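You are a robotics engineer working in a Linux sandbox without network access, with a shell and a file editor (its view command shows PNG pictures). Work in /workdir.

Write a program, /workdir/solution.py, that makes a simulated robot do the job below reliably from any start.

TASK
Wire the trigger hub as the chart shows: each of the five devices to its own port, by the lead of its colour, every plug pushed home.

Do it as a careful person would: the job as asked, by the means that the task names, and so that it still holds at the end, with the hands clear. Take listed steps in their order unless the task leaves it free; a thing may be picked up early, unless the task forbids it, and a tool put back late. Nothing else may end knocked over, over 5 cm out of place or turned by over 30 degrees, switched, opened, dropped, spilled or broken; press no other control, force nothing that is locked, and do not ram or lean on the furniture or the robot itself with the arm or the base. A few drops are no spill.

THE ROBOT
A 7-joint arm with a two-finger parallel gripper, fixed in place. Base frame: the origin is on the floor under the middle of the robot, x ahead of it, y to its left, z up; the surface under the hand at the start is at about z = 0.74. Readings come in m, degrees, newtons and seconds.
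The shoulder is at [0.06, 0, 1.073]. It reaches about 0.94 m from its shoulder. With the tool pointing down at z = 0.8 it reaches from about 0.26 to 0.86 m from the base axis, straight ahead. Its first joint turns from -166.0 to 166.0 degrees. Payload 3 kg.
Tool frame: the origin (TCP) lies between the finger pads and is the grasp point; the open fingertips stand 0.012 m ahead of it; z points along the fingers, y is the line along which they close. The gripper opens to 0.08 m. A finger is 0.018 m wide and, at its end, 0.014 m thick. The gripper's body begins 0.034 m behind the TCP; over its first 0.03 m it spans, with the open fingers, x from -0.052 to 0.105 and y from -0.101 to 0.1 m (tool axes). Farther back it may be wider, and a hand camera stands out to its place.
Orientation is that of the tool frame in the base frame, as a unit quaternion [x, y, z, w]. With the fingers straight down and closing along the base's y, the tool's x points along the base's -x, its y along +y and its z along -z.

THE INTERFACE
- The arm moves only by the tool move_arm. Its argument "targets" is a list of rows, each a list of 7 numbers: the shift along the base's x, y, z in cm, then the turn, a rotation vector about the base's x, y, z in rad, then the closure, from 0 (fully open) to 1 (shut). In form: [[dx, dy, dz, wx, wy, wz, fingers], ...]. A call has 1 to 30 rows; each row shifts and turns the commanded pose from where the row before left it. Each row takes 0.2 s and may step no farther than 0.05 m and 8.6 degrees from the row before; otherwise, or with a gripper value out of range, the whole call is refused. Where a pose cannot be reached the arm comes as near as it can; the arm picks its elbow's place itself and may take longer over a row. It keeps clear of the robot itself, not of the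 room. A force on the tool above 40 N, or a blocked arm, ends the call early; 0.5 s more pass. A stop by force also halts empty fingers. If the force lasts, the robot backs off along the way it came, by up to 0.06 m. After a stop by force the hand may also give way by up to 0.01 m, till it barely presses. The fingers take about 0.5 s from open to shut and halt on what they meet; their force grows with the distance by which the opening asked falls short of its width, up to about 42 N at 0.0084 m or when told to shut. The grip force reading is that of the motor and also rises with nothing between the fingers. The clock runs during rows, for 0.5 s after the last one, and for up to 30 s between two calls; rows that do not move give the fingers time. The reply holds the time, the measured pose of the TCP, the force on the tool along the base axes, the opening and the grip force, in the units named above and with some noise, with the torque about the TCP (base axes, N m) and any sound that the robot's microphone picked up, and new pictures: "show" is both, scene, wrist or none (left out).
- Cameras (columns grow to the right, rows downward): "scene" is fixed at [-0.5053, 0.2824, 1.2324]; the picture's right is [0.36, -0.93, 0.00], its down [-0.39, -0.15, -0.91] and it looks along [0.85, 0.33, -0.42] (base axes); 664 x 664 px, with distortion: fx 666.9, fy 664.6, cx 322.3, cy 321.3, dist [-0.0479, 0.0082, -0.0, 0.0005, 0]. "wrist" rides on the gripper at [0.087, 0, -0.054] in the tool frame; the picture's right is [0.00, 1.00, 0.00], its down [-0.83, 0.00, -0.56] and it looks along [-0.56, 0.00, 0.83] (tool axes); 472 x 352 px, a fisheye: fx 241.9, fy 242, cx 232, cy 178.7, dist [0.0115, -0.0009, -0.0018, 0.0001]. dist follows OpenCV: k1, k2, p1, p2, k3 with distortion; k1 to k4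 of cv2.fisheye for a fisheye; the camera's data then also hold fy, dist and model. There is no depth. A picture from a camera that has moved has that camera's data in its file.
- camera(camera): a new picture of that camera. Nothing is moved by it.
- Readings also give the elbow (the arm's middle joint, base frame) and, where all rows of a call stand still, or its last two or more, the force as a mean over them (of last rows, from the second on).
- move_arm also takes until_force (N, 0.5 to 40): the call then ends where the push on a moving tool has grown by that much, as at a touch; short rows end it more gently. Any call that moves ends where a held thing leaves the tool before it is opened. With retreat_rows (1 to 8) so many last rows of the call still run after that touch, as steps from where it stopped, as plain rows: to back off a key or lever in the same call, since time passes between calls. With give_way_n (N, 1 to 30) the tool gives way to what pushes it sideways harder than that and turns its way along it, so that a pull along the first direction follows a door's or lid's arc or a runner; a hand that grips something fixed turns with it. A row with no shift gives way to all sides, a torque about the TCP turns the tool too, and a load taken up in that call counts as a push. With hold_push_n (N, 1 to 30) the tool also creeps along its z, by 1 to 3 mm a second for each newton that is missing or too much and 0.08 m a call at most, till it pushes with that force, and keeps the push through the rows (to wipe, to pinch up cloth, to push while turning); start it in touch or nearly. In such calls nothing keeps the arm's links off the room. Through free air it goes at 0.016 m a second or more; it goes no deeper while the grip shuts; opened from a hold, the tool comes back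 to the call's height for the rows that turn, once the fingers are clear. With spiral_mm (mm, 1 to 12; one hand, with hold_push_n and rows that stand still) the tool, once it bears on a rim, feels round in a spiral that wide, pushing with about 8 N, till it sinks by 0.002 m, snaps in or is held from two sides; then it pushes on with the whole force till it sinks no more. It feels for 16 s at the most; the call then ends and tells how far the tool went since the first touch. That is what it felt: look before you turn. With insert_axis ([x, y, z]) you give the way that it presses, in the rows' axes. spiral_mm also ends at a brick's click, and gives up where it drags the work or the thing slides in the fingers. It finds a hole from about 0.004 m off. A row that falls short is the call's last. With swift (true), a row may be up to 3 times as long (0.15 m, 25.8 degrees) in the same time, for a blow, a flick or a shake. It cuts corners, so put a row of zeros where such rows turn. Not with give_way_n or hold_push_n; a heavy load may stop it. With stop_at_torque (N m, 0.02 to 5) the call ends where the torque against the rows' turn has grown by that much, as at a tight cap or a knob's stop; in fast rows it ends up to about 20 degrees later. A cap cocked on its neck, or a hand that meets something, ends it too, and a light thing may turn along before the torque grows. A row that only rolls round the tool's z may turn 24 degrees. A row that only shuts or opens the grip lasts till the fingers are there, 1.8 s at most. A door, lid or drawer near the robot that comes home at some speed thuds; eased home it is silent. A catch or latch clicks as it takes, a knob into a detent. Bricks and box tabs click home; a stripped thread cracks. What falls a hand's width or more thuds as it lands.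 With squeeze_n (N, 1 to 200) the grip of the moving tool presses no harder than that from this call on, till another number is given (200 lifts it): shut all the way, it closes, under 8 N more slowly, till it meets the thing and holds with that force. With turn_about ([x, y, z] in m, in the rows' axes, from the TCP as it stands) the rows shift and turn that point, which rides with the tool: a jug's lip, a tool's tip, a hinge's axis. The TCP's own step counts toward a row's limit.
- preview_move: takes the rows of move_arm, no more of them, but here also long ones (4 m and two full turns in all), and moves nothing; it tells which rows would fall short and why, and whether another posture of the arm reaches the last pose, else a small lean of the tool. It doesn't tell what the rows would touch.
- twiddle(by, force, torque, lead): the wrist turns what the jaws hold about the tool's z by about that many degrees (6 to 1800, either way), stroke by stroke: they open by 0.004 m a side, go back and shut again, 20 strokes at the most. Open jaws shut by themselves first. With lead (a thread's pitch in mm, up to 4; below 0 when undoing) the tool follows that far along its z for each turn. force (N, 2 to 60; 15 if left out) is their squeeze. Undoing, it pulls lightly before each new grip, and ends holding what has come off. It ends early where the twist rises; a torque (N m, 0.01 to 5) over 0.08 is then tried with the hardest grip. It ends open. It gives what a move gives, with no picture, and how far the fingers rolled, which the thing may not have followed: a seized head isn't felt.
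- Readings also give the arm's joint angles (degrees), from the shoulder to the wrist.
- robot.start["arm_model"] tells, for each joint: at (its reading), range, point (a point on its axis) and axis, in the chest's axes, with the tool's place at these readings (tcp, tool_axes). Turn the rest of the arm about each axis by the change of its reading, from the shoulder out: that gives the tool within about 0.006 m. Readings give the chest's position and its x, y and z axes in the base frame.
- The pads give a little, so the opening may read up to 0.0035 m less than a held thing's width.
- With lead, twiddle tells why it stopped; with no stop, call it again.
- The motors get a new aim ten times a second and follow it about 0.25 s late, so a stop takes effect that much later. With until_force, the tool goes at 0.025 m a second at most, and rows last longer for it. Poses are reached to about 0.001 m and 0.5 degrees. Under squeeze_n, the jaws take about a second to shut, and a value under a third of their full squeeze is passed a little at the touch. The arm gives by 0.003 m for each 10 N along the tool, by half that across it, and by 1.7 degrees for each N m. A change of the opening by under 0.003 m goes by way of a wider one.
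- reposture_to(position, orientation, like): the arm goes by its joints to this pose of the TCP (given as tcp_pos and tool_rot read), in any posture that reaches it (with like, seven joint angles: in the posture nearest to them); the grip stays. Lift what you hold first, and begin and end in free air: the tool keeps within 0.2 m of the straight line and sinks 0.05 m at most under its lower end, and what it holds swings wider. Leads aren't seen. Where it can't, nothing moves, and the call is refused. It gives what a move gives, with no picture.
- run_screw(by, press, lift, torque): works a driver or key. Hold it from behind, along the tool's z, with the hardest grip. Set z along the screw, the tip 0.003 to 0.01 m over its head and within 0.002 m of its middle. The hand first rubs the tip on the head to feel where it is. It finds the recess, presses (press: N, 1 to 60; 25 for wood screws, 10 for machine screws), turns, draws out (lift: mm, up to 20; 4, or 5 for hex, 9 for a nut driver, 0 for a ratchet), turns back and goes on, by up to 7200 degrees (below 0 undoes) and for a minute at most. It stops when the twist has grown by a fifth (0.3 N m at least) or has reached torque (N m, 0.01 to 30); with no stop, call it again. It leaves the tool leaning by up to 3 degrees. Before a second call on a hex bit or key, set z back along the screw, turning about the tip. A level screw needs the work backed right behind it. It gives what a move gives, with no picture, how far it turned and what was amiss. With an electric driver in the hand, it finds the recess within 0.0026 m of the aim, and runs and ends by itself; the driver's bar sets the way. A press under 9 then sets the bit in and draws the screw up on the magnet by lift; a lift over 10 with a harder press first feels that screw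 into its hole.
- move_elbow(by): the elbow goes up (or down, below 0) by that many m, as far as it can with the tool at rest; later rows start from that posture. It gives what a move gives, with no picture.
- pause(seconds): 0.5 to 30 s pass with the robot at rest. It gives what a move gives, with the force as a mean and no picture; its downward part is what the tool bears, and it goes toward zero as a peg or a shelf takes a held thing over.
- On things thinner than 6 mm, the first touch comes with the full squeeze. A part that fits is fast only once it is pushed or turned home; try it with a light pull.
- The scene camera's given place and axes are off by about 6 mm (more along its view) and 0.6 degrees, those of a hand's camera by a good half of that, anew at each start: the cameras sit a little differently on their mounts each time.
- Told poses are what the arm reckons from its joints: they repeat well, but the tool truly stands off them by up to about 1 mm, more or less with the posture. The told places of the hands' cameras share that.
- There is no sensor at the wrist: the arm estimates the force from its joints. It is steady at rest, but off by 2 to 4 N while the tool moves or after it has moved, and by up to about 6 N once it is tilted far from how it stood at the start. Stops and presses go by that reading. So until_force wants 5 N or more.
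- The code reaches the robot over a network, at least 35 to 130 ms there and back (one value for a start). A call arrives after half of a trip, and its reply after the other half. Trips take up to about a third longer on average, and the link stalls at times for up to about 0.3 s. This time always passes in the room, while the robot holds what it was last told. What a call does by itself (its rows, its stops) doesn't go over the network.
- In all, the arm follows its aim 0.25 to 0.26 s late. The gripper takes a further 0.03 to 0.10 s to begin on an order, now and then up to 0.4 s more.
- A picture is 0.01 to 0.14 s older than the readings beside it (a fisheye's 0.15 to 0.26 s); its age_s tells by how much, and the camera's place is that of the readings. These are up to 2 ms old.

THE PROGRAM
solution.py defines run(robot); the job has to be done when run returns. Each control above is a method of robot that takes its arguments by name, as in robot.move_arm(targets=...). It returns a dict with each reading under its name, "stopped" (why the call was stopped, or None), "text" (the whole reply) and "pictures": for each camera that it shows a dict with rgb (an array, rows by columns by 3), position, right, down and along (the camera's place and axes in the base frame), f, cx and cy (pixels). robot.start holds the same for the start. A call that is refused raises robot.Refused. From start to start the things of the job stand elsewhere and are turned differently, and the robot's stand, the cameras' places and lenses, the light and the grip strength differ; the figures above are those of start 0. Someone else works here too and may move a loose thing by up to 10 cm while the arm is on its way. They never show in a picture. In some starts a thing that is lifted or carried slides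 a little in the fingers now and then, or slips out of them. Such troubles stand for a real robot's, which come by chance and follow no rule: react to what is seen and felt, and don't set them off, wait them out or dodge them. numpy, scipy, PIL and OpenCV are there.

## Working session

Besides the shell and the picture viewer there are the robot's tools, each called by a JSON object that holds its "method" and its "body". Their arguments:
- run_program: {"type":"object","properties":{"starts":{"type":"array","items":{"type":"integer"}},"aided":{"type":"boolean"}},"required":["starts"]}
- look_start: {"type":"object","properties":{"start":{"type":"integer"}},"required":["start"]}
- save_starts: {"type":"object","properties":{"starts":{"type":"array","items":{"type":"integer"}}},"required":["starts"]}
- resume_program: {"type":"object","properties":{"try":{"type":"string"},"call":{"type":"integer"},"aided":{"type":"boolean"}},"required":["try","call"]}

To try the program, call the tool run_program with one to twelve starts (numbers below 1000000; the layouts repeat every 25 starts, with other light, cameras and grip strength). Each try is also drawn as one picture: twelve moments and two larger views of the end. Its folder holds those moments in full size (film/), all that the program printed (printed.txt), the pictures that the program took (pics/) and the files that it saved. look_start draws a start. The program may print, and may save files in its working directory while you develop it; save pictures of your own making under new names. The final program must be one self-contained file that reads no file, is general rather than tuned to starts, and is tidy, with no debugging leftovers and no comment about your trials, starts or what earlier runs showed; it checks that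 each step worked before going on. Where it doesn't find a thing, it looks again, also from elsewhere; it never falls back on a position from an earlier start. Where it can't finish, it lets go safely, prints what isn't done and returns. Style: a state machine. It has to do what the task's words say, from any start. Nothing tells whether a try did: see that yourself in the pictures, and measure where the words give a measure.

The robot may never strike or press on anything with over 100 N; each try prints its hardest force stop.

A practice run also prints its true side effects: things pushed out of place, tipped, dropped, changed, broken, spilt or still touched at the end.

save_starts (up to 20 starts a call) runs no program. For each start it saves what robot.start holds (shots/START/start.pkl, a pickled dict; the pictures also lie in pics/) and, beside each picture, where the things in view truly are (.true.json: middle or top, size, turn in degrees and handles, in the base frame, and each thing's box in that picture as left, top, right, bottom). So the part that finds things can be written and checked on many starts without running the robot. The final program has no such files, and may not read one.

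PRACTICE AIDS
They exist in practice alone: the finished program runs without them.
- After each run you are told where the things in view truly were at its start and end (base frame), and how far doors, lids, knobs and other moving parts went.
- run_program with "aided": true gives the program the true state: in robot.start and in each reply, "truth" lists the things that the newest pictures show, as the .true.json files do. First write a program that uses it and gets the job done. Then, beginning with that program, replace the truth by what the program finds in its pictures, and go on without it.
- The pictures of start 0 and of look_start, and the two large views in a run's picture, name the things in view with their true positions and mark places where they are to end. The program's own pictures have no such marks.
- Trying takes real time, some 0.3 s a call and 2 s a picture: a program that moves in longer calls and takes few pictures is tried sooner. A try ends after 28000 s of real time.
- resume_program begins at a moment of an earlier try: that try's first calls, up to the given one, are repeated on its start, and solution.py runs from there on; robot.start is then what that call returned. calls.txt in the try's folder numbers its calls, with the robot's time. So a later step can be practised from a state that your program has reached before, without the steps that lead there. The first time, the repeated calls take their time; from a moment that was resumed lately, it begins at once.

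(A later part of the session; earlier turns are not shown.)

```bash
cd /workdir/dev; cat p2_leads.py p3_arm.py
```

```text
# ----------------------------------------------------------------------- leads
BODY = 0.028                        # length of a plug's coloured body
PLUG_HEIGHT = 0.013
TIP = {"red": 0.009, "yellow": 0.013, "green": 0.009, "blue": 0.012, "purple": 0.008}
CORD = 0.004                        # a cord's thickness
LEAD_SPAN = 0.42                    # between the two plugs of a lead that lies straight
CORD_STEP = 0.008
CELL = 0.001
MAP_S, MAP_D = (-0.50, 0.48), (0.006, 0.46)


def plug_width(colour):
    return 0.017 if colour in FLAT else 0.013


class Row:
    """The line of the ports: s runs to the left along it, d from it toward the robot."""

    def __init__(self, hub, yaw):
        self.origin, self.yaw = np.array([hub[0], hub[1], TABLE_Z]), yaw
        self.axes = np.array([leftward(yaw), -heading(yaw), UP])

    def at(self, s, d, height=0.0):
        return self.origin + np.stack(np.broadcast_arrays(s, d, height), -1) @ self.axes

    def s(self, points):
        return (points - self.origin) @ self.axes[0]

    def d(self, points):
        return (points - self.origin) @ self.axes[1]


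class Plug:
    """A plug's pose: the middle of its body, the way its tip points, and how far the tip is raised."""

    def __init__(self, colour, place, yaw, pitch=0.0):
        self.colour, self.place, self.yaw, self.pitch = colour, place, yaw, pitch
        self.match = 0.0

    @property
    def axes(self):
        return Rotation.from_euler("ZY", [self.yaw, -self.pitch]).as_matrix()

    @property
    def tip(self):
        return self.place + self.axes[:, 0] * (BODY / 2 + TIP[self.colour])

    def moved(self, change):
        """The plug shifted along its own axes, turned and pitched."""
        return Plug(self.colour, self.place + self.axes @ change[:3], self.yaw + change[3], self.pitch + change[4])

    def world(self, points):
        return self.place + points @ self.axes.T

    def outline(self, view):
        """Points of the body, in its own axes, that form its outline in the view, apart from the cord's root."""
        angle = np.linspace(0, 2 * np.pi, 24, endpoint=False)
        circle = np.column_stack([np.cos(angle), np.sin(angle)])
        section = np.sign(circle) * np.abs(circle) ** (0.15 if self.colour in FLAT else 1.0)
        section *= [plug_width(self.colour) / 2, PLUG_HEIGHT / 2]
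        body = np.array([(x, *point) for x in (-BODY / 2, BODY / 2) for point in section])
        pixels = view.project(self.world(body))
        hull = cv2.convexHull(pixels.astype(np.float32), returnPoints=False).ravel()
        hull = np.append(hull, hull[0])
        run = np.append(0, np.cumsum(np.linalg.norm(np.diff(pixels[hull], axis=0), axis=1)))
        points = np.column_stack([np.interp(np.linspace(0, run[-1], 60, endpoint=False), run, v) for v in body[hull].T])
        root = np.array([(x, *point) for x in (-BODY / 2, -BODY / 2 - 0.015) for point in 0.0045 * circle])
        root = cv2.convexHull(view.project(self.world(root)).astype(np.float32))
        pixels = view.project(self.world(points))
        free = np.array([cv2.pointPolygonTest(root, (float(x), float(y)), False) < 0 for x, y in pixels])
        return points[free & view.inside(pixels)]

    def fitted(self, views, slack, up_to=BODY):
        """The pose that fits the body's outline, from its back `up_to` so far; `slack` says how free each change is."""
        edges = [view.edge_distance(self.colour) for view in views]

        def gaps(x, outlines):
            plug = self.moved(x[:5] * slack)
            return np.concatenate([ndimage.map_coordinates(edge, view.project(plug.world(points)).T[::-1], order=1)
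                                   for view, edge, points in zip(views, edges, outlines)]) - 0.3 * x[5]

        def misfit(x, outlines, softness):
            gap = gaps(x, outlines)
            return np.append(np.sign(gap) * softness * np.sqrt(np.log1p((gap / softness) ** 2)), x)

        x, probes = np.zeros(6), 0.01 * np.eye(6)
        for softness in (3.0, 1.2, 0.7):
            outlines = [self.moved(x[:5] * slack).outline(view) for view in views]
            outlines = [points[points[:, 0] <= up_to - BODY / 2 + 1e-6] for points in outlines]
            if min(map(len, outlines)) < 15:
                return Plug(self.colour, self.place, self.yaw, self.pitch)
            x = least_squares(misfit, x, lambda v, *args: np.transpose(
                [misfit(v + probe, *args) - misfit(v - probe, *args) for probe in probes]) / 0.02,
                args=(outlines, softness), max_nfev=12).x
        plug = self.moved(x[:5] * slack)
        plug.match = np.mean(np.abs(gaps(x, outlines)) < 1.3)
        return plug


LYING = np.array([0.005, 0.005, 1e-5, 0.2, 1e-4])      # the slack of a plug that lies flat on the table,
RESTING = np.array([0.005, 0.005, 0.002, 0.2, 0.03])   # of one that may rest on something,
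HELD = np.array([0.001, 0.001, 0.001, 0.01, 0.01])     # of one in the fingers,
SLID = np.array([0.002, 0.001, 0.005, 0.01, 0.15])     # of one that has slid in them
SEATED = np.array([0.005, 0.001, 1e-4, 0.01, 0.01])    # and of one in its port


def seating(view, port, yaw):
    """Whether the port holds a plug, and how far that stands out if it is not home."""
    home = Plug(port.colour, port.place - BODY / 2 * heading(yaw), yaw)
    starts = [home.moved([-gap, 0, 0, 0, 0]) for gap in np.linspace(0, TIP[port.colour], 3)]
    plug = max((start.fitted([view], SEATED, up_to=0.016) for start in starts), key=lambda plug: plug.match)
    gap, aside, _ = home.axes.T @ (home.place - plug.place)
    body = plug.world(box_corners(np.linspace(-BODY / 2 + 0.002, 0.002, 8), [-0.004, 0, 0.004], [0]))
    if (plug.match < 0.6 or abs(aside) > 0.003 or not -0.006 < gap < TIP[port.colour] + 0.002
            or view.sample(view.label >= 0, body).mean() < 0.85 or view.sample(view.mask(port.colour), body).mean() < 0.5):
        return False, 0.0
    return True, gap if gap > 0.002 else 0.0


class Layout:
    """The table in front of the row as seen from above, each spot taken from the view that shows it best."""

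    def __init__(self, row, views):
        self.row, self.views = row, views
        self.points = row.at(*np.meshgrid(np.arange(*MAP_S, CELL), np.arange(*MAP_D, CELL)), CORD)
        self.label = np.full(self.points.shape[:2], -1, np.int8)
        finest = np.full(self.label.shape, np.inf)
        for view in views:
            label = view.sample(np.where(view.hand, -2, view.label), self.points, -2)
            grain = view.grain(self.points)
            better = (label > -2) & (grain < finest)
            self.label[better], finest[better] = label[better], grain[better]
        self.thick = {colour: cv2.morphologyEx(self.mask(colour), cv2.MORPH_OPEN, disc(4)) for colour in COLOURS}

    def mask(self, colour):
        return (self.label == COLOURS.index(colour)).astype(np.uint8)

    def others(self, colour):
        return ((self.label >= 0) & (self.label != COLOURS.index(colour))).astype(np.uint8)

    def sample(self, layer, points):
        cells = np.array([self.row.d(points) - MAP_D[0], self.row.s(points) - MAP_S[0]]) / CELL
        return ndimage.map_coordinates(layer, cells.reshape(2, -1), float, order=1).reshape(cells.shape[1:])

    def plugs(self, colour, wired):
        """The loose plugs of this colour, from the right to the left; those in the wired ports are left out."""
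        own, found = self.mask(colour).astype(np.float32), []
        fill, smooth = cv2.GaussianBlur(own, (0, 0), 6), cv2.blur(own, (5, 5))
        yaws = np.linspace(-np.pi, np.pi, 72, endpoint=False)
        ways = np.array([heading(yaw) for yaw in yaws])[:, None]
        while fill.max() > 0.55 and len(found) < 2:
            cell = np.unravel_index(fill.argmax(), fill.shape)
            cv2.circle(fill, (int(cell[1]), int(cell[0])), 22, 0, -1)
            place = self.points[cell] + (PLUG_HEIGHT / 2 - CORD) * UP
            behind = self.sample(smooth, place - ways * np.arange(0.012, 0.04, 0.002)[:, None]).mean(1)
            view = min(self.views, key=lambda v: v.grain(place) + v.sample(v.hand, place, 1))
            plug = Plug(colour, place, yaws[behind.argmax()]).fitted([view], LYING)
            if (plug.match > 0.5 and np.linalg.norm(plug.place - place) < BODY / 2
                    and not any(self.may_sit_in(plug, port) for port in wired)):
                found.append(plug)
        return sorted(found, key=lambda plug: self.row.s(plug.place))

    def may_sit_in(self, plug, port):
        """Whether what looks like a plug on the table may be one that sits higher up, in this port."""
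        seat = port.place - BODY / 2 * heading(self.row.yaw)
        return any(np.linalg.norm(view.on_plane(view.project(plug.place), seat, UP) - seat) < BODY
                   for view in self.views)

    def cord(self, plug, length=0.2):
        """Points along the cord that leaves a plug."""
        worth = cv2.GaussianBlur(self.mask(plug.colour) + np.float32(0.3) * self.others(plug.colour), (0, 0), 1.5)
        paths = (plug.place - BODY / 2 * heading(plug.yaw))[None, None]
        yaws, scores = np.array([plug.yaw + np.pi]), np.zeros(1)
        turns = np.linspace(-0.3, 0.3, 7)
        for _ in range(int(length / CORD_STEP)):
            yaws = (yaws[:, None] + turns).ravel()
            paths = np.repeat(paths, len(turns), 0)
            ends = paths[:, -1] + CORD_STEP * np.column_stack([np.cos(yaws), np.sin(yaws), 0 * yaws])
            scores = (scores[:, None] - 2 * turns ** 2).ravel() + self.sample(worth, ends)
            best = np.argsort(-scores)[:80]
            paths, yaws, scores = np.concatenate([paths, ends[:, None]], 1)[best], yaws[best], scores[best]
        return paths[0]

    def pieces(self, colour):
        """The stretches of a lead that show, each under its own number; specks are left out."""
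        numbers, _ = ndimage.label(self.mask(colour), np.ones((3, 3)))
        return numbers * (np.bincount(numbers.ravel())[numbers] > 20)

    def around(self, colour, radius):
        return cv2.dilate((self.pieces(colour) > 0).astype(np.uint8), disc(radius)) > 0

    def meetings(self, colour, other):
        """The places where two leads cross or touch."""
        zones, count = ndimage.label(self.around(colour, 4) & self.around(other, 4))
        return [self.points[zones == number].mean(0) for number in range(1, count + 1)]

    def is_cut(self, colour, other, place):
        """Whether the other lead passes over this one near a place, so that it shows in two stretches."""
        near = self.around(other, 4) & (np.linalg.norm(self.points - place, axis=-1) < 0.06)
        return np.count_nonzero(np.unique(self.pieces(colour)[near])) > 1


# --------------------------------------------------------------------- the arm
SHOULDER = np.array([0.06, 0.0, 1.073])
WRIST = (0.207, 0.088)              # the wrist's middle lies so far behind the TCP, and so far off the tool's axis
STRETCH = 0.717                     # the farthest that it gets from the shoulder
MAX_OPENING = 0.08
HOVER = 0.145                       # with its TCP this high over the table the hand clears every device
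HAND = np.vstack([box_corners((-0.022, 0.022), (-0.102, 0.102), (-0.034, -0.10)),      # body
                  box_corners([-0.054], (-0.04, 0.04), (-0.04, -0.09)),                # housing on its front
                  box_corners([0.102], (-0.018, 0.018), (-0.044, -0.07))])             # camera

Pose = collections.namedtuple("Pose", "place yaw lean")


class Setback(Exception):
    """A step did not work out; the state machine recovers and looks again."""


def tool_axes(yaw, lean):
    """Fingers down, the camera behind them as seen along `yaw`, the hand leaning back by `lean`."""
    return Rotation.from_euler("ZY", [yaw, -lean]).as_matrix() @ np.diag([-1.0, 1.0, -1.0])


def bearing(place):
    return np.arctan2(place[1] - SHOULDER[1], place[0] - SHOULDER[0])


def wrist_turn(place, yaw):
    """How far the last joint stands from the middle of its range."""
    return wrap(yaw - bearing(place) - np.pi / 4)


def wrist_yaw(place, yaw):
    """The yaw, unwrapped so that it runs over the range of the last joint."""
    return bearing(place) + np.pi / 4 + wrist_turn(place, yaw)


def in_reach(pose):
    """Whether a pose is neither too far off for the arm nor too near its base."""
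    along = tool_axes(pose.yaw, pose.lean)[:, 2]
    wrist = pose.place - WRIST[0] * along - SHOULDER
    stretch = np.hypot(wrist @ along, np.linalg.norm(np.cross(wrist, along)) - WRIST[1])
    return stretch < STRETCH and np.hypot(*wrist[:2]) > 0.265 and abs(wrist_turn(pose.place, pose.yaw)) < 2.55


def touch_height(lean):
    """The TCP's height over the table when the fingertips touch it."""
    return 0.0126 * np.cos(lean) + 0.009 * abs(np.sin(lean))


def at_height(place, height):
    return np.array([place[0], place[1], TABLE_Z + height])


def off_base(place):
    """The nearest place that leaves the arm room to rise."""
    outward = (place - SHOULDER) * [1, 1, 0]
    return place + outward * max(0.34 / np.linalg.norm(outward) - 1, 0)


class Arm:
    def __init__(self, robot):
        self.robot = robot
        self.reading = robot.start
        self.opening = MAX_OPENING
        self.mount = np.zeros(6)
        self.snapped = False

    @property
    def place(self):
        return np.array(self.reading["tcp_pos"], float)

    @property
    def axes(self):
        return Rotation.from_quat(self.reading["tool_rot"]).as_matrix()

    @property
    def angles(self):
        """The hand's yaw, lean and sideways roll."""
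        yaw, pitch, roll = Rotation.from_matrix(self.axes @ np.diag([-1.0, 1.0, -1.0])).as_euler("ZYX")
        return np.array([wrist_yaw(self.place, yaw), -pitch, roll])

    @property
    def pose(self):
        return Pose(self.place, *self.angles[:2])

    @property
    def height(self):
        return self.place[2] - TABLE_Z

    @property
    def width(self):
        return self.reading["grip_width"]

    def row(self, shift=(0, 0, 0), turn=(0, 0, 0)):
        return [float(v) for v in (*np.multiply(shift, 100), *turn, 1 - self.opening / MAX_OPENING)]

    def send(self, rows, **options):
        """Run the rows; tells whether they ran to their end."""
        for first in range(0, len(rows), 30):
            self.reading = self.robot.move_arm(targets=rows[first:first + 30], **options)
            self.snapped |= any(line.startswith("heard") and "snap" in line for line in self.reading["text"].split("\n"))
            if self.reading["stopped"] or "out of reach" in self.reading["text"]:
                return False
        return True

    def route(self, poses, step, turn_step=0.13):
        """For each pose, the rows that lead on to it."""
        place, angles, legs = self.place, self.angles, []
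        for goal, yaw, lean in poses:
            goal_angles = np.array([wrist_yaw(goal, yaw), lean, 0.0])
            count = int(max(np.linalg.norm(goal - place) / step, np.linalg.norm(goal_angles - angles) / turn_step)) + 1
            turns = Rotation.from_euler("ZYX", np.linspace(angles, goal_angles, count + 1) * [1, -1, 1])
            legs.append([self.row((goal - place) / count, turn) for turn in (turns[1:] * turns[:-1].inv()).as_rotvec()])
            place, angles = goal, goal_angles
        return legs

    def drive(self, rows, goal):
        self.send(rows)
        if self.reading["stopped"]:
            raise Setback("the arm was stopped: " + self.reading["stopped"])
        if np.linalg.norm(goal.place - self.place) > 0.008:
            raise Setback("the arm fell short of its goal")

    def follow(self, poses, step=0.045):
        self.drive(sum(self.route(poses, step), []), poses[-1])

    def travel(self, pose, opening):
        """Go to a pose by way of the height at which nothing is in the way; the fingers are set up there."""
        poses = [self.pose._replace(place=at_height(self.place, max(self.height, 0.035)))]
        poses += [end._replace(place=at_height(off_base(end.place), max(end.place[2] - TABLE_Z, HOVER)))
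                  for end in (self.pose, pose)]
        rise = sum(self.route(poses[:2], 0.045), [])
        self.opening = opening
        self.drive(rise + sum(self.route(poses + [pose], 0.045)[2:], []), pose)

    def by_joints(self, place, axes, like):
        self.reading = self.robot.reposture_to(position=place.tolist(), like=[float(angle) for angle in like],
                                               orientation=Rotation.from_matrix(axes).as_quat().tolist())

    def reposture(self, pose):
        """Go to a pose in free air by the joints, with the elbow over the line from the shoulder to the hand."""
        azimuth = np.degrees(bearing(pose.place))
        like = [azimuth, 10, 0, 115, 0, 65, azimuth - np.degrees(wrist_yaw(pose.place, pose.yaw))]
        self.by_joints(pose.place, tool_axes(pose.yaw, pose.lean), like)

    def tool_at(self, joints):
        """The tool's place and axes at these joint angles."""
        model = self.robot.start["arm_model"]
        place, axes = np.array(model["tcp"]), np.array(model["tool_axes"]).T
        for point, axis, angle in reversed(list(zip(model["point"], model["axis"], joints - np.array(model["at"])))):
            turn = Rotation.from_rotvec(np.radians(angle) * np.array(axis)).as_matrix()
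            place, axes = turn @ (place - point) + point, turn @ axes
        return place + self.reading["chest position"], axes

    def unhook(self):
        """Free a forearm that is caught behind the robot's mast: lift it over the mast and lower it in front."""
        caught = np.array(self.reading["joint angles"])
        route = [caught, np.where(np.arange(7) == 3, 50, caught), (45, -25, 0, 50, 0, 75, 0), (45, -10, 0, 130, 0, 60, 0)]
        for first, last in zip(route, route[1:]):
            for joints in np.linspace(first, last, 4)[1:]:
                self.by_joints(*self.tool_at(joints), joints)

    def straighten(self):
        """Take up the usual posture again if the elbow has strayed."""
        if abs(self.reading["joint angles"][2]) > 25:
            self.reposture(self.pose)

    def withdraw(self, pose):
        """Rise and go to a pose in free air, also from a posture in which the wrist can turn no farther."""
        for place in (at_height(off_base(self.place), max(self.height, HOVER)), pose.place):
            self.shift(place - self.place, 0.03)
            if self.height < HOVER - 0.02:
                return
        self.reposture(pose)

    def settle(self, pose, within=0.0004):
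        """Go to a nearby pose, and take out what is left of the error."""
        for _ in range(4):
            distance = np.linalg.norm(pose.place - self.place)
            angle = Rotation.from_matrix(tool_axes(pose.yaw, pose.lean) @ self.axes.T).magnitude()
            if distance < within and angle < 0.007:
                return
            self.follow([pose], 0.02)
        if distance > 0.002 or angle > 0.03:
            raise Setback("the arm did not reach its pose")

    def shift(self, vector, step, **options):
        count = int(np.linalg.norm(vector) / step) + 1
        return self.send([self.row(np.asarray(vector) / count)] * count, **options)

    def grip(self, opening):
        self.opening = opening
        self.send([self.row()] * 2)

    def look(self):
        """A hand-camera picture, taken with the arm at rest."""
        self.send([self.row()], show="wrist")
        return View(self.reading["pictures"]["wrist"], self.mount, self.reading)
```

```bash
cd /workdir/dev; cat p4_plan.py; cat e5.py; cat dbg.py
```

```text
# -------------------------------------------------------------------- planning
LEAN = np.radians(25)               # leaning back so, the hand keeps off the devices while it works at their feet
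ROOM = 0.125                        # this far from the row the hand may turn freely
PLAY = 0.008                        # by this much the fingers open wider than what they take
LANES = (0.345, 0.305, 0.265, 0.225, 0.155)      # where the leads wait, out of the way of the wired ones
GRIPS = ((0.021, LEAN), (0.025, np.radians(28)), (0.027, np.radians(30)))      # a plug is held so far behind its
#                                   front and with such a lean; the later grips reach farther

Move = collections.namedtuple("Move", "cost kind plug offset pose goal")


def hand_is_clear(row, pose):
    """Whether the hand keeps off the devices, off the plugs in their ports, and over the mapped part of the table."""
    corners = pose.place + HAND @ tool_axes(pose.yaw, pose.lean).T
    off_row = row.d(corners) > np.where(corners[:, 2] > TABLE_Z + 0.043, 0.008, 0.048)
    return (off_row & (row.s(corners) > MAP_S[0])).all()


def crowding(layout, colour, place, yaw, half_width):
    """How many square mm of other leads, and of other plugs, lie in a strip that the fingers need."""
    along, across = np.meshgrid(np.arange(-0.0105, 0.011, CELL), np.arange(-half_width, half_width, CELL))
    points = place + along[..., None] * heading(yaw) + across[..., None] * leftward(yaw)
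    plugs = sum(thick for other, thick in layout.thick.items() if other != colour)
    return layout.sample(layout.others(colour), points).sum(), layout.sample(plugs, points).sum()


def finger_span(width):
    """Half the width of the strip that the open fingers cover round a thing."""
    return (width + PLAY) / 2 + 0.015


def carry_moves(layout, plug, goal, goal_yaw):
    """The ways to take a plug, or its cord, and lay the plug down at the goal."""
    cord = layout.cord(plug)
    holds = [(abs(offset) * 20, offset, plug.place - offset * heading(plug.yaw), plug.yaw, plug_width(plug.colour))
             for offset in (0.0, -0.007, 0.007)]
    own = cv2.dilate(layout.mask(plug.colour), disc(1))
    for index in 3 + np.flatnonzero(layout.sample(own, cord[3:-2]) > 0.5):
        offset, way = BODY / 2 + index * CORD_STEP, cord[index - 2] - cord[index + 2]
        holds.append((0.8 + 10 * offset, offset, cord[index], np.arctan2(way[1], way[0]), CORD + 0.004))
    moves = []
    for cost, offset, place, yaw, width in holds:
        leads, plugs = crowding(layout, plug.colour, place, yaw, finger_span(width))
        on_cord = offset > BODY / 2
        between, _ = crowding(layout, plug.colour, place, yaw, width / 2)
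        if plugs > 5 or (on_cord and leads > 5):
            continue
        height = touch_height(0) + (0.0003 if on_cord else 0.003 if leads > 5 else 0.001)
        for flip in (0, np.pi):
            pose = Pose(at_height(place, height), yaw + flip, 0.0)
            end = Pose(at_height(goal - offset * heading(goal_yaw), height + 0.001), goal_yaw + flip, 0.0)
            turns = [wrist_turn(p.place, p.yaw) for p in (pose, end)]
            if abs(turns[1] - turns[0]) < np.pi and all(in_reach(p) and hand_is_clear(layout.row, p) for p in (pose, end)):
                total = cost + min(leads, 100) / 300 + between / 50 + max(np.abs(turns)) / 50
                moves.append(Move(total, "cord" if on_cord else "plug", plug, offset, pose, end))
    return moves


def sweep_moves(layout, plug):
    """The ways to set the shut fingers down between the row and a lead, and push the lead out from the row."""
    row, cord = layout.row, layout.cord(plug)
    body = plug.world(box_corners(np.linspace(-BODY / 2, BODY / 2 + TIP[plug.colour], 6),
                                  np.array([-0.5, 0.5]) * plug_width(plug.colour), [0]))
    overhang = 0.0075 if plug.colour in FLAT else 0.003      # of the leaning fingers, at the plug's height
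    own = np.vstack([body + overhang * heading(row.yaw), cord + CORD / 2 * heading(row.yaw)])
    spots = [(1.0, 0.0, plug.place)]
    spots += [(1.5 + 10 * index * CORD_STEP, BODY / 2 + index * CORD_STEP, cord[index]) for index in range(2, len(cord))]
    moves = []
    for cost, offset, spot in spots:
        s = row.s(spot)
        if row.d(spot) > ROOM - 0.005:
            continue
        nearest = row.d(own[np.abs(row.s(own) - s) < 0.018]).min()
        for d in np.arange(nearest - 0.006, 0.0215, -0.002):
            if crowding(layout, plug.colour, row.at(s, d - 0.005), row.yaw, 0.016)[0] < 3:
                pose, end = (Pose(row.at(s, v, touch_height(LEAN) + 0.0012), row.yaw, LEAN) for v in (d, ROOM + 0.01))
                if in_reach(pose) and hand_is_clear(row, end):
                    moves.append(Move(cost + 20 * (nearest - d - 0.006), "sweep", plug, offset, pose, end))
                    break
    return moves


def wiring_grip(layout, plug, back, lean):
    """The pose in which to take a plug for its port, `back` behind its front; None if the hand has no room."""
    place = at_height(plug.place + (BODY / 2 - back) * heading(plug.yaw), touch_height(lean) + 0.0005)
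    pose = Pose(place, plug.yaw, lean)
    leads, _ = crowding(layout, plug.colour, place, plug.yaw, finger_span(plug_width(plug.colour)))
    return pose if leads < 8 and hand_is_clear(layout.row, pose) and in_reach(pose) else None


def grip_for(port, yaw):
    """The first of the grips in which the arm can push a plug home in this port."""
    for back, lean in GRIPS:
        place = port.place - (back - 0.004) * heading(yaw) + (touch_height(lean) - PLUG_HEIGHT / 2) * UP
        if in_reach(Pose(place, yaw, lean)):
            break
    return back, lean


def clear_spot(layout, plug, anchor, anchored):
    """A place and yaw where a plug can be taken for its port, while its other end stays at the anchor."""
    row = layout.row
    room = cv2.distanceTransform(1 - layout.others(plug.colour), cv2.DIST_L2, 5) * CELL
    spots = row.at(*np.meshgrid(np.arange(-0.38, 0.37, 0.01), np.arange(0.14, 0.33, 0.01))).reshape(-1, 3)
    ways = spots - at_height(anchor, 0)
    slack = LEAD_SPAN - (0.02 if anchored else 0.0) - np.linalg.norm(ways, axis=1)
    if anchored:
        ways += 0.07 * heading(row.yaw)
    yaws = np.arctan2(ways[:, 1], ways[:, 0])
    distance = np.linalg.norm(spots - plug.place, axis=1)
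    turn = np.abs([wrist_turn(spot, yaw) for spot, yaw in zip(spots, yaws)])
    cost = (distance + (distance < 0.025) + 2 * np.abs(slack) + anchored * (slack < 0)
            + 20 * np.maximum(0.042 - layout.sample(room, spots), 0) + np.maximum(turn - 2.0, 0))
    return spots[cost.argmin()], yaws[cost.argmin()]

def run(robot):
    J=Job(robot); arm=J.arm
    q=lambda: arm.reading['joint angles']
    hub=find_hub(View(robot.start['pictures']['scene'])) or find_hub(arm.look())
    J.row=Row(*hub[:2]); print(J.row.origin.round(3),q())
    try:
        arm.reposture(J.facing(0,0.19,0.24,-10)); print('direct',q(),arm.reading['time_s'])
    except robot.Refused as e:
        print(e)
        b=arm.by_joints
        def bj(*a):
            b(*a); print('  ',np.round(a[2]),q(),arm.reading['tcp_pos'],arm.reading['stopped'],arm.reading['time_s'])
        arm.by_joints=bj
        arm.unhook(); arm.reposture(J.facing(0,0.19,0.24,-10))
    if robot.start['tcp_pos'][0]<-0.26:
        for d in (0.345,0.265,0.155):
          for yaw,lean in ((90,0),(90,25),(0,0),(-90,0)):
            out=[]
            for h in (0.145,0.014):
                arm.reposture(J.facing(0.1,0.205,0.25,0,yaw))
                rows=sum(arm.route([J.facing(0.1,d,h,lean,yaw)],0.3),[]); n=len(rows)
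                k=(30-n); rows+=[arm.row(0.015*J.row.axes[0])]*k
                t=robot.preview_move(targets=rows)['text']
                import re
                m=re.search(r'rows? (\d+)',t)
                if m:
                    s=0.1+(int(m[1])-n)*0.015; out.append('%.3f %.0f %s'%(s,np.degrees(bearing(J.row.at(s,d))),'body' if 'body' in t else t[:90]))
                else: out.append('ok to %.2f'%(0.1+k*0.015))
            print(d,yaw,lean,out)


# ======================= development hooks =======================
import functools
_J=None
def _t(): return _J.arm.reading['time_s']
MAX_SETBACKS=14; MAX_EFFORT=16
_N=[0]; _P=[]
def log(*a):
    with open('log.txt','a') as f: print('[%d|%.0f|p%d]'%(_N[0],_t(),len(_P)),*a,file=f)
def sd(p): return '(%.3f,%.3f)'%(_J.row.s(p),_J.row.d(p))
def _truth(plug):
    T=[t for t in _J.arm.reading.get('truth',[]) if t['name']==plug.colour+' plug']
    if not T: return ''
    t=min(T,key=lambda t:np.linalg.norm(np.array(t['centre'])-plug.place))
    y=np.radians(t['yaw']+90)
    if abs(wrap(y-plug.yaw))>np.pi/2: y+=np.pi
    p=np.array(t['centre'])+(0.0195-TIP[plug.colour]/2-0.014)*heading(y)
    p[2]=np.mean(t['foot_top_z'])
    return 'err %s yaw %.0f pitch %.1f tilt %s ft %s'%(np.round(plug.axes.T@(plug.place-p)*1000,1),np.degrees(wrap(plug.yaw-y)),np.degrees(plug.pitch),t['tilt'],t['foot_top_z'])
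_fit=Plug.fitted
def _fitted(self,views,slack,**k):
    r=_fit(self,views,slack,**k)
    if views[-1].place[2]<0.97 and slack is not SEATED:
        nm=[k for k in ('LYING','RESTING','HELD','SLID','SEATED') if globals()[k] is slack]
        log('   fit',nm,self.colour,'m=%.2f'%r.match,'d',np.round(self.axes.T@(r.place-self.place)*1000,1),'%.1f %.1f'%(np.degrees(r.yaw-self.yaw),np.degrees(r.pitch-self.pitch)),_truth(r), '| prior',_truth(self) if nm==['HELD'] else '')
    if slack is HELD or (slack is SEATED):
        import pickle
        pickle.dump(dict(kind='HELD' if slack is HELD else 'SEATED',reading={k:v for k,v in _J.arm.reading.items()},mount=_J.arm.mount,plug=(self.colour,self.place,self.yaw,self.pitch),yaw=_J.row.yaw,ports=[(p.colour,p.place) for p in _J.ports]),open('fit_%04d.pkl'%_N[0],'wb'))
    return r
Plug.fitted=_fitted
_seat=seating
def seating(view,port,yaw):
    home=Plug(port.colour, port.place - BODY / 2 * heading(yaw), yaw); f=_fit(home,[view],SEATED,up_to=0.016)
    log('   seat m=%.2f'%f.match,np.round(home.axes.T@(f.place-home.place)*1000,1))
    return _seat(view,port,yaw)
_str=Arm.straighten
def _straighten(self):
    q=self.reading['joint angles']; t=_t(); p=self.place; _str(self)
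    if _t()>t: log('   straighten',q,'->',self.reading['joint angles'],'%.1fs'%(_t()-t),np.round(self.place-p,3))
Arm.straighten=_straighten
_send=Arm.send
_STD=('time_s','tcp_pos','tool_rot','force','wrist_torque','grip_width','gripper_force','joint angles','elbow','chest position','chest axes',"joints allow a turn about the tool's z of",'stops so far')
def _sendlog(self,rows,**o):
    r=_send(self,rows,**o); _N[0]+=(len(rows)+29)//30
    if 'show' in o:
        _P.append(_N[0]); q=self.reading['joint angles']
        if abs(q[1]*np.sin(np.radians(q[2])))>35: log('   STRAY',q)
    ex=[x[:220] for x in self.reading['text'].split('\n') if x.split(':')[0] not in _STD and x.strip() and 'picture' not in x and 'truth' not in x and not x.startswith('mean force')]
    if _J.row is not None and (ex or 'until_force' in o or 'hold_push_n' in o or not r):
        log('   send',{k:v for k,v in o.items() if k!='insert_axis'},sd(self.place),'h=%.4f'%(self.place[2]-TABLE_Z),'F',np.round(_J.row.axes@np.array(self.reading['force']),1),'w',self.width,ex)
    return r
Arm.send=_sendlog
PAL=np.array([[0,0,255],[0,200,255],[0,160,0],[255,80,0],[200,0,160],[230,230,230]],np.uint8)
def _map(J):
    im=PAL[J.layout.label].copy(); row=J.row
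    px=lambda p:(int((row.s(p)-MAP_S[0])/CELL),int((row.d(p)-MAP_D[0])/CELL))
    for c in COLOURS:
        for p in J.plugs[c]: cv2.line(im,px(p.place),px(p.tip),(0,0,0),2)
    m=J.move
    if m is not None:
        cv2.circle(im,px(m.pose.place),14,(0,0,0),2)
        if m.goal is not None: cv2.arrowedLine(im,px(m.pose.place),px(m.goal.place),(90,90,90),2,tipLength=0.08)
    im=cv2.resize(np.ascontiguousarray(im[:,::-1]),None,fx=0.5,fy=0.5,interpolation=cv2.INTER_AREA)
    cv2.putText(im,'%d %s'%(_N[0],m.kind if m else ''),(3,222),0,0.5,(0,0,0),1)
    cv2.imwrite('map_%04d.png'%_N[0],im)
def _wrap(name):
    f=getattr(Job,name)
    @functools.wraps(f)
    def g(self,*a):
        try: r=f(self,*a)
        except Exception as e:
            log(name,'RAISED',repr(e)); raise
        if name=='choose':
            m=self.move; _map(self)
            log('choose ->',r.__name__, r.__name__ in ('sweep','pick','relay') and (m.kind,m.plug.colour,'%.3f'%m.offset,sd(m.pose.place),'%.0f'%np.degrees(wrap(m.pose.yaw-self.row.yaw)),m.goal and sd(m.goal.place),'%.2f'%m.cost),'q',self.arm.reading['joint angles'])
        elif name=='measure_ports':
            log('mount',np.round(self.arm.mount[:3]*1000,1),np.round(np.degrees(self.arm.mount[3:]),2),self.row.origin,np.degrees(self.row.yaw),[(p.colour[0],sd(p.place),round(p.place[2],4),len(p.sightings)) for p in self.ports])
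        elif name=='assign_lane': log('lanes',self.lanes)
        elif name=='lies_under_another': log('under',a[0],r)
        elif name=='insert': log('insert',str(self.port),'snap',self.arm.snapped,'gap %.1f'%(self.gap()*1000),'->',r.__name__)
        elif name=='inspect': log('inspect',[(str(p),p.wired,round(p.gap,4)) for p in a[0]])
        return r
    setattr(Job,name,g)
for _n in 'find_row find_devices measure_ports look choose sweep relay topple pick aim insert release press_home verify recover inspect assign_lane lies_under_another'.split():
    if hasattr(Job,_n): _wrap(_n)
def run(robot):
    global _J
    _pm=robot.preview_move
    _J=Job(robot); _J.run()
    print('time',_t(),'effort',dict(_J.effort),'setbacks',_J.setbacks)
```

```bash
cd /workdir/dev; cat p5_job.py
```

```text
# ----------------------------------------------------------- the state machine
CARRY_HEIGHT = 0.062                # of the TCP, with a plug on its way to a port
SIGHTING_GAP = 0.095                # this far from its port a held plug, tipped down, shows against the table
MAX_EFFORT = 24                     # moves spent on one lead before it is given up
MAX_SETBACKS = 60
MAX_STEPS = 900


class Job:
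    """Each state is a method that returns the next state, or None at the end."""

    def __init__(self, robot):
        self.arm = Arm(robot)
        self.row = None
        self.ports = []
        self.layout = None
        self.plugs = {}                             # colour -> its loose plugs at the last look
        self.lanes = {}                             # colour -> the distance of its lane from the row
        self.effort = collections.Counter()
        self.tried = []                             # moves made so far
        self.move = None                            # the move under way
        self.port = None                            # the port being wired
        self.held = None                            # the held plug: its middle in the tool's axes, and its pitch
        self.home = None                            # where the held thing was picked up
        self.attempts = 0                           # at pushing the held plug in
        self.surveyed = False
        self.setbacks = 0

    def run(self):
        state = self.find_row
        for _ in range(MAX_STEPS):
            try:
                state = state()
            except (Setback, self.arm.robot.Refused) as trouble:
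                print(f"{state.__name__}: {trouble}")
                self.setbacks += 1
                state = self.recover if self.setbacks < MAX_SETBACKS else None
            if state is None:
                break
        self.finish()

    # ---- helpers
    def facing(self, s, d, height, lean, turn=0):
        """A pose that faces the row; the angles are in degrees."""
        return Pose(self.row.at(s, d, height), self.row.yaw + np.radians(turn), np.radians(lean))

    def view_from(self, pose, opening=MAX_OPENING):
        self.arm.travel(pose, opening)
        return self.arm.look()

    def ports_of(self, colour):
        return sorted((port for port in self.ports if port.colour == colour), key=lambda port: self.row.s(port.place))

    def open_ports(self, colour):
        return [port for port in self.ports_of(colour) if not port.wired]

    def sight_ports(self, view):
        for port in self.ports:
            pixel = fit_plate(view, port.colour, port.place, self.row.yaw)
            if pixel is not None:
                port.sightings.append((view, pixel))

    def calibrate(self):
        yaw, self.arm.mount = adjust(self.ports, self.row.yaw, self.arm.mount)
        self.row = Row(self.ports[2].place, yaw)

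    def search_views(self):
        """The pictures at hand, then new ones all round the front of the robot."""
        yield View(self.arm.robot.start["pictures"]["scene"])
        yield self.arm.look()
        for azimuth in np.radians([90, 45, 0, -45, 135]):
            yield self.view_from(Pose(at_height(0.45 * heading(azimuth), 0.26), azimuth, 0.0))

    def best(self, moves):
        """The cheapest move; one like an earlier one on the same spot counts as dearer."""
        def cost(move):
            return move.cost + sum(1.5 for old in self.tried if old.kind == move.kind
                                   and np.linalg.norm(old.pose.place - move.pose.place) < 0.012)
        return min(moves, key=cost, default=None)

    def close_up(self, move, pose, opening):
        """Look at the spot of a move from a pose near it; returns the plug as it lies now, and the picture."""
        plug, view = move.plug, self.view_from(pose, opening)
        self.layout = Layout(self.row, self.layout.views + [view])
        found = plug.fitted([view], LYING)
        if found.match > 0.6 and np.linalg.norm(found.place - plug.place) < 0.012:
            return found, view
        cord = self.layout.cord(plug)
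        near = cord[np.linalg.norm(cord - move.pose.place, axis=1) < 0.04]
        if move.offset < 0.05 or self.layout.sample(self.layout.mask(plug.colour), near).sum() < 3:
            raise Setback(f"the {plug.colour} lead is not where it was")
        return plug, view

    def lower_to(self, pose, firm=10):
        """Come down to a pose at the table, the last of the way gently; tells by how much something stops it."""
        self.arm.settle(pose._replace(place=pose.place + 0.013 * UP), 0.0006)
        self.arm.shift(pose.place - self.arm.place, 0.002, until_force=firm)
        return self.arm.place[2] - pose.place[2]

    def shut_on(self, width, pose):
        self.arm.grip(0.0)
        self.home = pose
        if not min(width, PLUG_HEIGHT) - 0.0035 < self.arm.width < width + 0.001:
            raise Setback(f"the fingers shut to {self.arm.width * 1000:.0f} mm on a thing of {width * 1000:.0f} mm")

    def carry(self, pose, height):
        """Carry the held thing at this height to above a pose, turning it only where the hand has room."""
        start = self.arm.pose._replace(place=at_height(self.arm.place, height))
        end = pose._replace(place=at_height(pose.place, height))
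        outward = [p._replace(place=p.place - max(ROOM - self.row.d(p.place), 0) * heading(self.row.yaw))
                   for p in (start, end)]
        self.arm.follow([start, *outward, end], 0.025)

    def set_down(self, pose):
        self.carry(pose, 0.055)
        self.arm.follow([pose._replace(place=pose.place + 0.014 * UP)], 0.02)
        self.arm.shift(pose.place - self.arm.place, 0.003, until_force=8)
        self.let_go()

    def let_go(self):
        self.arm.grip(min(self.arm.width + PLAY, MAX_OPENING))
        self.home = self.held = None

    # ---- finding the ports
    def find_row(self):
        for view in self.search_views():
            hub = find_hub(view)
            if hub is not None:
                self.row = Row(*hub[:2])
                self.arm.reposture(self.facing(0, 0.19, 0.24, -10))
                view = self.arm.look()
                hub = find_hub(view)
            if hub is not None:
                self.row = Row(*hub[:2])
                self.ports = [Port(colour, True, self.row.at((index - 2) * PORT_PITCH, 0, PORT_HEIGHT))
                              for index, colour in enumerate(hub[2])]
                self.sight_ports(view)
                return self.find_devices
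        print("The hub was not found.")
        return None

    def find_devices(self):
        for pose in [(0, 0.11, 0.14, -22), (0.035, 0.11, 0.08, 8, -40), (-0.035, 0.11, 0.08, 8, 40)]:
            self.arm.follow([self.facing(*pose)])
            self.sight_ports(self.arm.look())
        self.calibrate()
        views, places = [], {}
        for s in (0.23, -0.24, -0.36, -0.15, 0.15, 0.36):
            views.append(self.view_from(self.facing(s, 0.13, 0.14, 12)))
            places = {colour: find_device(views, colour, self.ports[2].place, self.row.yaw) for colour in COLOURS}
            if len(views) > 1 and all(place is not None for place in places.values()):
                break
        devices = [Port(colour, False, place) for colour, place in places.items() if place is not None]
        self.ports += devices
        for view in views:
            self.sight_ports(view)
        return self.measure_ports

    def measure_ports(self):
        """Look at each port from where the hand will stand when it wires that port."""
        ports = sorted(self.ports, key=lambda port: self.row.s(port.place))
        self.arm.travel(self.facing(self.row.s(ports[0].place), 0.08, 0.08, 25), MAX_OPENING)
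        for port in ports:
            for aside, d in ((0, 0.055), (0.01, 0.075), (-0.01, 0.1)):
                self.arm.follow([self.facing(self.row.s(port.place) + aside, d, 0.055, 25)])
                seen = len(port.sightings)
                self.sight_ports(self.arm.look())
                if len(port.sightings) > seen:
                    break
        self.calibrate()
        self.surveyed = True
        return self.look

    # ---- deciding
    def look(self):
        """Map the leads from above, with more views where a plug is missing."""
        side = 0.18 if self.row.s(self.arm.place) > 0 else -0.18
        views = []
        for s, d, height in [(side, 0.205, 0.25), (-side, 0.205, 0.25), (0, 0.13, 0.2), (0.33, 0.24, 0.2),
                             (-0.33, 0.24, 0.2)]:
            views.append(self.view_from(self.facing(s, d, height, -17), 0.0))
            if len(views) > 1:
                self.layout = Layout(self.row, views)
                self.find_plugs()
                if all(len(self.plugs[colour]) >= len(self.open_ports(colour)) for colour in self.pending()):
                    break
        self.arm.straighten()
        doubtful = [port for port in self.ports if self.is_doubtful(port)]
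        if doubtful:
            self.inspect(doubtful)
            self.find_plugs()
        return self.choose

    def is_doubtful(self, port):
        """Whether a port was worked on since it was last seen, or the loose plugs do not agree with its state."""
        plugs = self.plugs[port.colour]
        at_odds = len(plugs) != len(self.open_ports(port.colour)) or any(self.layout.may_sit_in(p, port) for p in plugs)
        return not port.checked or (at_odds and self.effort[port.colour] < MAX_EFFORT)

    def find_plugs(self):
        self.plugs = {colour: self.layout.plugs(colour, [port for port in self.ports_of(colour) if port.wired])
                      for colour in COLOURS}

    def pending(self):
        return [colour for colour in COLOURS
                if len(self.ports_of(colour)) == 2 and self.open_ports(colour) and self.effort[colour] < MAX_EFFORT]

    def depth(self, colour):
        return np.mean([self.row.d(plug.place) for plug in self.plugs[colour]])

    def choose(self):
        """Finish a lead that is begun; else lay out the waiting leads; else begin the one nearest the row."""
        for port in self.ports:
            if port.wired and not port.done and self.effort[port.colour] < MAX_EFFORT:
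                self.port = port
                self.effort[port.colour] += 1
                return self.press_home
        pending = [colour for colour in self.pending() if self.plugs[colour]]
        if not pending:
            return self.verify
        begun = [colour for colour in pending if len(self.open_ports(colour)) == 1]
        self.move = None if begun else self.parking_move()
        if self.move is None and not begun and self.waiting():
            return self.assign_lane
        if self.move is None:
            colour = min(begun or pending, key=self.depth)
            self.port, plugs = self.open_ports(colour)[0], self.plugs[colour]
            self.move = self.wiring_move(max(plugs, key=lambda plug: plug.match) if begun else plugs[0])
        else:
            colour = self.move.plug.colour
        self.effort[colour] += 1
        if self.move is None:
            return self.look
        self.tried.append(self.move)
        return {"sweep": self.sweep, "wire": self.pick}.get(self.move.kind, self.relay)

    def waiting(self):
        """The loose leads that have no lane yet, from the robot toward the row."""
        colours = [colour for colour in self.pending() if len(self.plugs[colour]) == 2 and colour not in self.lanes]
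        return sorted(colours, key=self.depth, reverse=True)

    def assign_lane(self):
        """Give the next lane to the outermost lead that lies under no other, so that no two get hooked together."""
        waiting = self.waiting()
        colour = next((colour for colour in waiting if not self.lies_under_another(colour)), waiting[0])
        self.lanes[colour] = LANES[len(self.lanes)]
        return self.choose

    def lies_under_another(self, colour):
        for other in [other for other in self.pending() if other != colour and other not in self.lanes]:
            for place in self.layout.meetings(colour, other):
                pose = self.facing(self.row.s(place), np.clip(self.row.d(place), 0.07, 0.3), 0.08, 0)
                if Layout(self.row, [self.view_from(pose, 0.0)]).is_cut(colour, other, place):
                    return True
        return False

    def parking_move(self):
        """The next move that brings a lead into its lane, if one is not there."""
        for colour in self.lanes:
            if colour in self.pending() and len(self.plugs[colour]) == 2 and self.effort[colour] < 8:
                newest = colour == list(self.lanes)[-1] and not any(port.wired for port in self.ports)
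                move = self.best(self.lane_moves(colour, 0.015 if newest else max(self.lanes[colour] - 0.2, 0.04)))
                if move is not None:
                    return move
        return None

    def lane_moves(self, colour, tolerance):
        """Moves for the plugs of a lead that lie nearer to the row than its lane."""
        row, lane, plugs = self.row, self.lanes[colour], self.plugs[colour]
        left = np.clip(row.s(self.ports_of(colour)[0].place) + np.sqrt((LEAD_SPAN - 0.02) ** 2 - lane ** 2), 0.08, 0.31)
        moves = []
        for plug, other, side, s in zip(plugs, plugs[::-1], (-1, 1), (left - LEAD_SPAN, left)):
            if row.d(plug.place) > lane - tolerance and (tolerance > 0.02 or row.d(plug.place) < lane + 0.025):
                continue
            if abs(row.d(other.place) - lane) < 0.025:
                s = np.clip(row.s(other.place) + side * (LEAD_SPAN + 0.015), -0.4, 0.36)
            trailing = side * (s - row.s(plug.place)) < 0
            options = carry_moves(self.layout, plug, row.at(s, lane), row.yaw + side * np.pi / 2)
            moves += [move._replace(cost=move.cost + 0.4 * trailing) for move in options + sweep_moves(self.layout, plug)]
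        return moves

    def wiring_move(self, plug):
        """Take the plug for its port if the hand has room there; else first bring it to where it has."""
        pose = wiring_grip(self.layout, plug, *grip_for(self.port, self.row.yaw))
        moves = [] if pose is None else [Move(-2.0, "wire", plug, 0.0, pose, None)]
        wired = [port.place for port in self.ports_of(plug.colour) if port.wired]
        anchors = wired + [other.place for other in self.plugs[plug.colour] if other is not plug] + [self.port.place]
        moves += carry_moves(self.layout, plug, *clear_spot(self.layout, plug, anchors[0], bool(wired)))
        return self.best(moves + sweep_moves(self.layout, plug))

    # ---- laying out
    def sweep(self):
        """Push a lead out from the row with the shut fingers."""
        arm, move = self.arm, self.move
        s = self.row.s(move.pose.place)
        plug, _ = self.close_up(move, self.facing(s, max(self.row.d(move.pose.place), 0.06), 0.085, 15), 0.0)
        move = min(sweep_moves(self.layout, plug), key=lambda m: abs(m.offset - move.offset), default=None)
        if move is None:
            raise Setback("there is no room for the fingers behind the lead")
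        down = tool_axes(self.row.yaw, LEAN)[:, 2]
        arm.follow([move.pose._replace(place=move.pose.place - 0.06 * down)])
        arm.settle(move.pose._replace(place=move.pose.place - 0.016 * down), 0.0006)
        arm.shift(move.pose.place - arm.place, 0.002, until_force=8)
        if arm.place[2] > move.pose.place[2] + 0.003:
            raise Setback("the fingers came down on something")
        arm.shift(at_height(move.goal.place, arm.height) - arm.place, 0.012)
        arm.shift(0.006 * heading(self.row.yaw) + 0.005 * UP, 0.008)
        return self.look

    def relay(self):
        """Take a lead by its plug or its cord, and lay it down elsewhere."""
        move = self.move
        width = CORD if move.kind == "cord" else plug_width(move.plug.colour)
        opening = width + PLAY + 0.004 * (move.kind == "cord")
        plug, _ = self.close_up(move, move.pose._replace(place=at_height(move.pose.place, 0.07)), opening)
        flip = np.pi * (abs(wrap(move.pose.yaw - move.plug.yaw)) > np.pi / 2)
        goal_yaw = move.goal.yaw - flip
        options = carry_moves(self.layout, plug, move.goal.place + move.offset * heading(goal_yaw), goal_yaw)
        move = min([m for m in options if m.kind == move.kind and abs(wrap(m.pose.yaw - move.pose.yaw)) < 0.6],
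                   key=lambda m: m.cost + 30 * abs(m.offset - move.offset), default=None)
        if move is None:
            raise Setback("there is no room for the fingers beside the lead")
        if self.lower_to(move.pose) > 0.003:
            raise Setback("the fingers came down on something")
        self.shut_on(width, move.pose)
        on_edge = self.arm.width < width - 0.0035
        self.set_down(move.goal)
        return self.topple if on_edge else self.look

    def topple(self):
        """Push over the flat plug that stands on its narrow side between the open fingers."""
        arm = self.arm
        arm.follow([Pose(at_height(arm.place, touch_height(0) + 0.0145), arm.pose.yaw, 0.0)], 0.01)
        sideways = leftward(arm.pose.yaw)
        arm.shift(0.02 * sideways * np.copysign(1, sideways @ heading(self.row.yaw)), 0.004)
        return self.look

    # ---- wiring
    def pick(self):
        """Take a plug, straight and level, in the grip in which it goes into its port."""
        arm, plug, grip = self.arm, self.move.plug, grip_for(self.port, self.row.yaw)
        width = plug_width(plug.colour)
        plug, above = self.close_up(self.move, Pose(at_height(plug.place, 0.07), plug.yaw, 0.0), width + PLAY)
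        pose = wiring_grip(self.layout, plug, *grip)
        if pose is None:
            raise Setback("there is no room for the fingers beside the plug")
        arm.follow([pose._replace(place=at_height(pose.place, 0.045))])
        plug = plug.fitted([above, arm.look()], RESTING)
        if plug.match < 0.6 or plug.place[2] > TABLE_Z + PLUG_HEIGHT / 2 + 0.003:
            raise Setback("the plug does not lie flat on the table")
        pose = wiring_grip(self.layout, plug, *grip) or pose
        if self.lower_to(pose) > 0.0015:
            raise Setback("the fingers came down on something")
        self.shut_on(width, pose)
        if arm.width < width - 0.0035:
            self.let_go()
            return self.topple
        self.take(Plug(plug.colour, at_height(plug.place, PLUG_HEIGHT / 2), plug.yaw), centred=True)
        self.attempts = 0
        self.carry(self.tip_pose(SIGHTING_GAP), CARRY_HEIGHT)
        return self.aim

    def take(self, plug, centred=False):
        """Note how a plug sits in the fingers."""
        middle = self.arm.axes.T @ (plug.place - self.arm.place)
        self.held = middle * [1, not centred, 1], plug.pitch - self.arm.pose.lean

    def held_plug(self):
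        (middle, pitch), pose = self.held, self.arm.pose
        return Plug(self.port.colour, pose.place + self.arm.axes @ middle, pose.yaw, pose.lean + pitch)

    def tip_pose(self, gap, height=None):
        """The pose that holds the plug level in line with its port, the tip `gap` short of the port's face."""
        middle, pitch = self.held
        goal = self.port.place - (gap + TIP[self.port.colour] + BODY / 2) * heading(self.row.yaw)
        place = goal - tool_axes(self.row.yaw, -pitch) @ middle
        return Pose(place if height is None else at_height(place, height), self.row.yaw, -pitch)

    def gap(self):
        """How far the held plug's body is from the port's face."""
        return self.row.d(self.held_plug().tip) - self.row.d(self.port.place) + TIP[self.port.colour]

    def aim(self):
        """See how the plug sits in the fingers now, and set its tip before the port."""
        arm = self.arm
        arm.follow([self.tip_pose(SIGHTING_GAP, CARRY_HEIGHT)._replace(lean=0.0)])
        view, expected = arm.look(), self.held_plug()
        plug, slid = (expected.fitted([view], slack) for slack in (HELD, SLID))
        if plug.match < 0.65 or not -0.11 < slid.pitch - expected.pitch < 0.05:
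            plug = slid
        if plug.match < 0.6 or not LEAN - 0.06 < arm.pose.lean - plug.pitch < LEAN + 0.2:
            raise Setback("the plug has slid in the fingers")
        self.take(plug)
        arm.follow([self.tip_pose(gap, CARRY_HEIGHT - 0.004) for gap in (0.06, 0.02)] + [self.tip_pose(0.005)], 0.02)
        arm.settle(self.tip_pose(0.005), 0.0003)
        return self.insert

    def insert(self):
        """Push the plug in till it snaps home, feeling round for the socket if the tip lands on its rim."""
        arm, way = self.arm, heading(self.row.yaw)
        arm.snapped = False
        self.attempts += 1
        arm.shift((self.gap() + 0.007) * way, 0.0012, until_force=18)
        if not arm.snapped and arm.reading["stopped"]:
            if self.gap() > TIP[self.port.colour] - 0.005 and not self.port.wired:
                arm.send([arm.row()] * 5, hold_push_n=20, spiral_mm=4, insert_axis=way.tolist())
            else:
                arm.shift(0.008 * way, 0.001, until_force=25)
        if arm.snapped or self.port.wired or self.gap() < TIP[self.port.colour] - 0.005:
            return self.release
        if self.attempts > 2:
            raise Setback(f"the plug did not go into {self.port}")
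        arm.follow([arm.pose._replace(place=arm.place - 0.018 * way), self.tip_pose(SIGHTING_GAP, CARRY_HEIGHT)], 0.015)
        return self.aim

    def release(self):
        arm, port = self.arm, self.port
        port.firm, port.wired, port.checked = arm.snapped or port.wired, True, False
        arm.shift(-0.002 * heading(self.row.yaw), 0.002)
        self.let_go()
        arm.shift(-0.045 * arm.axes[:, 2], 0.02)
        return self.look

    def press_home(self):
        """Take hold of a plug that stands out of its port, to push it home."""
        arm, port, (back, lean) = self.arm, self.port, GRIPS[-1]
        plug = Plug(port.colour, port.place - (port.gap + BODY / 2) * heading(self.row.yaw), self.row.yaw)
        pose = Pose(plug.place + (BODY / 2 - back) * heading(plug.yaw) + 0.008 * UP, plug.yaw, lean + 0.05)
        arm.travel(pose._replace(place=pose.place - 0.04 * tool_axes(pose.yaw, pose.lean)[:, 2]),
                   plug_width(port.colour) + PLAY)
        if self.lower_to(pose) > 0.003:
            raise Setback("the fingers came down on something")
        self.shut_on(plug_width(port.colour), None)
        self.take(plug)
        return self.insert

    # ---- checking
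    def inspect(self, ports):
        """Look along the row to see whether each of these ports holds its plug, and how far that stands out."""
        for port in sorted(ports, key=lambda port: self.row.s(port.place)):
            for short in (0.03, -0.02) if port.wired else (0.03,):
                poses = [self.facing(self.row.s(port.place) - side * short, 0.04, HOVER, 25, side * 90) for side in (1, -1)]
                pose = min(poses, key=lambda pose: (not in_reach(pose), abs(wrist_turn(pose.place, pose.yaw))))
                port.wired, port.gap = seating(self.view_from(pose, 0.0), port, self.row.yaw)
                port.checked = True
                if port.wired:
                    break

    def verify(self):
        self.inspect(self.ports)
        loose = any(port.wired and not port.done and self.effort[port.colour] < MAX_EFFORT for port in self.ports)
        self.effort.update(self.pending())
        return self.look if self.pending() or loose else None

    def recover(self):
        """Lay down or let go of what the hand holds, and get clear."""
        arm, home = self.arm, self.home
        self.home = None
        if home is not None and arm.width > 0.001 and arm.place[2] > home.place[2] + 0.005:
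            if self.row.d(arm.place) < 0.06:
                arm.shift(-0.025 * heading(self.row.yaw), 0.005)
            self.set_down(home._replace(place=home.place + 0.001 * UP))
        elif arm.opening == 0.0:
            self.let_go()
        arm.shift(-0.04 * arm.axes[:, 2], 0.02)
        arm.withdraw(arm.pose if self.row is None else self.facing(0, 0.205, 0.25, -17))
        return self.look if self.surveyed else self.find_row

    def finish(self):
        arm = self.arm
        try:
            if self.home is not None:
                self.recover()
            if self.row is not None:
                arm.travel(self.facing(0, 0.2, 0.25, 0), MAX_OPENING)
        except (Setback, arm.robot.Refused) as trouble:
            print(f"finish: {trouble}")
        undone = [colour for colour in COLOURS if sum(port.done for port in self.ports if port.colour == colour) < 2]
        print("Not wired at both ends: " + ", ".join(undone) if undone else "All five devices are wired to the hub.")


def run(robot):
    Job(robot).run()
```

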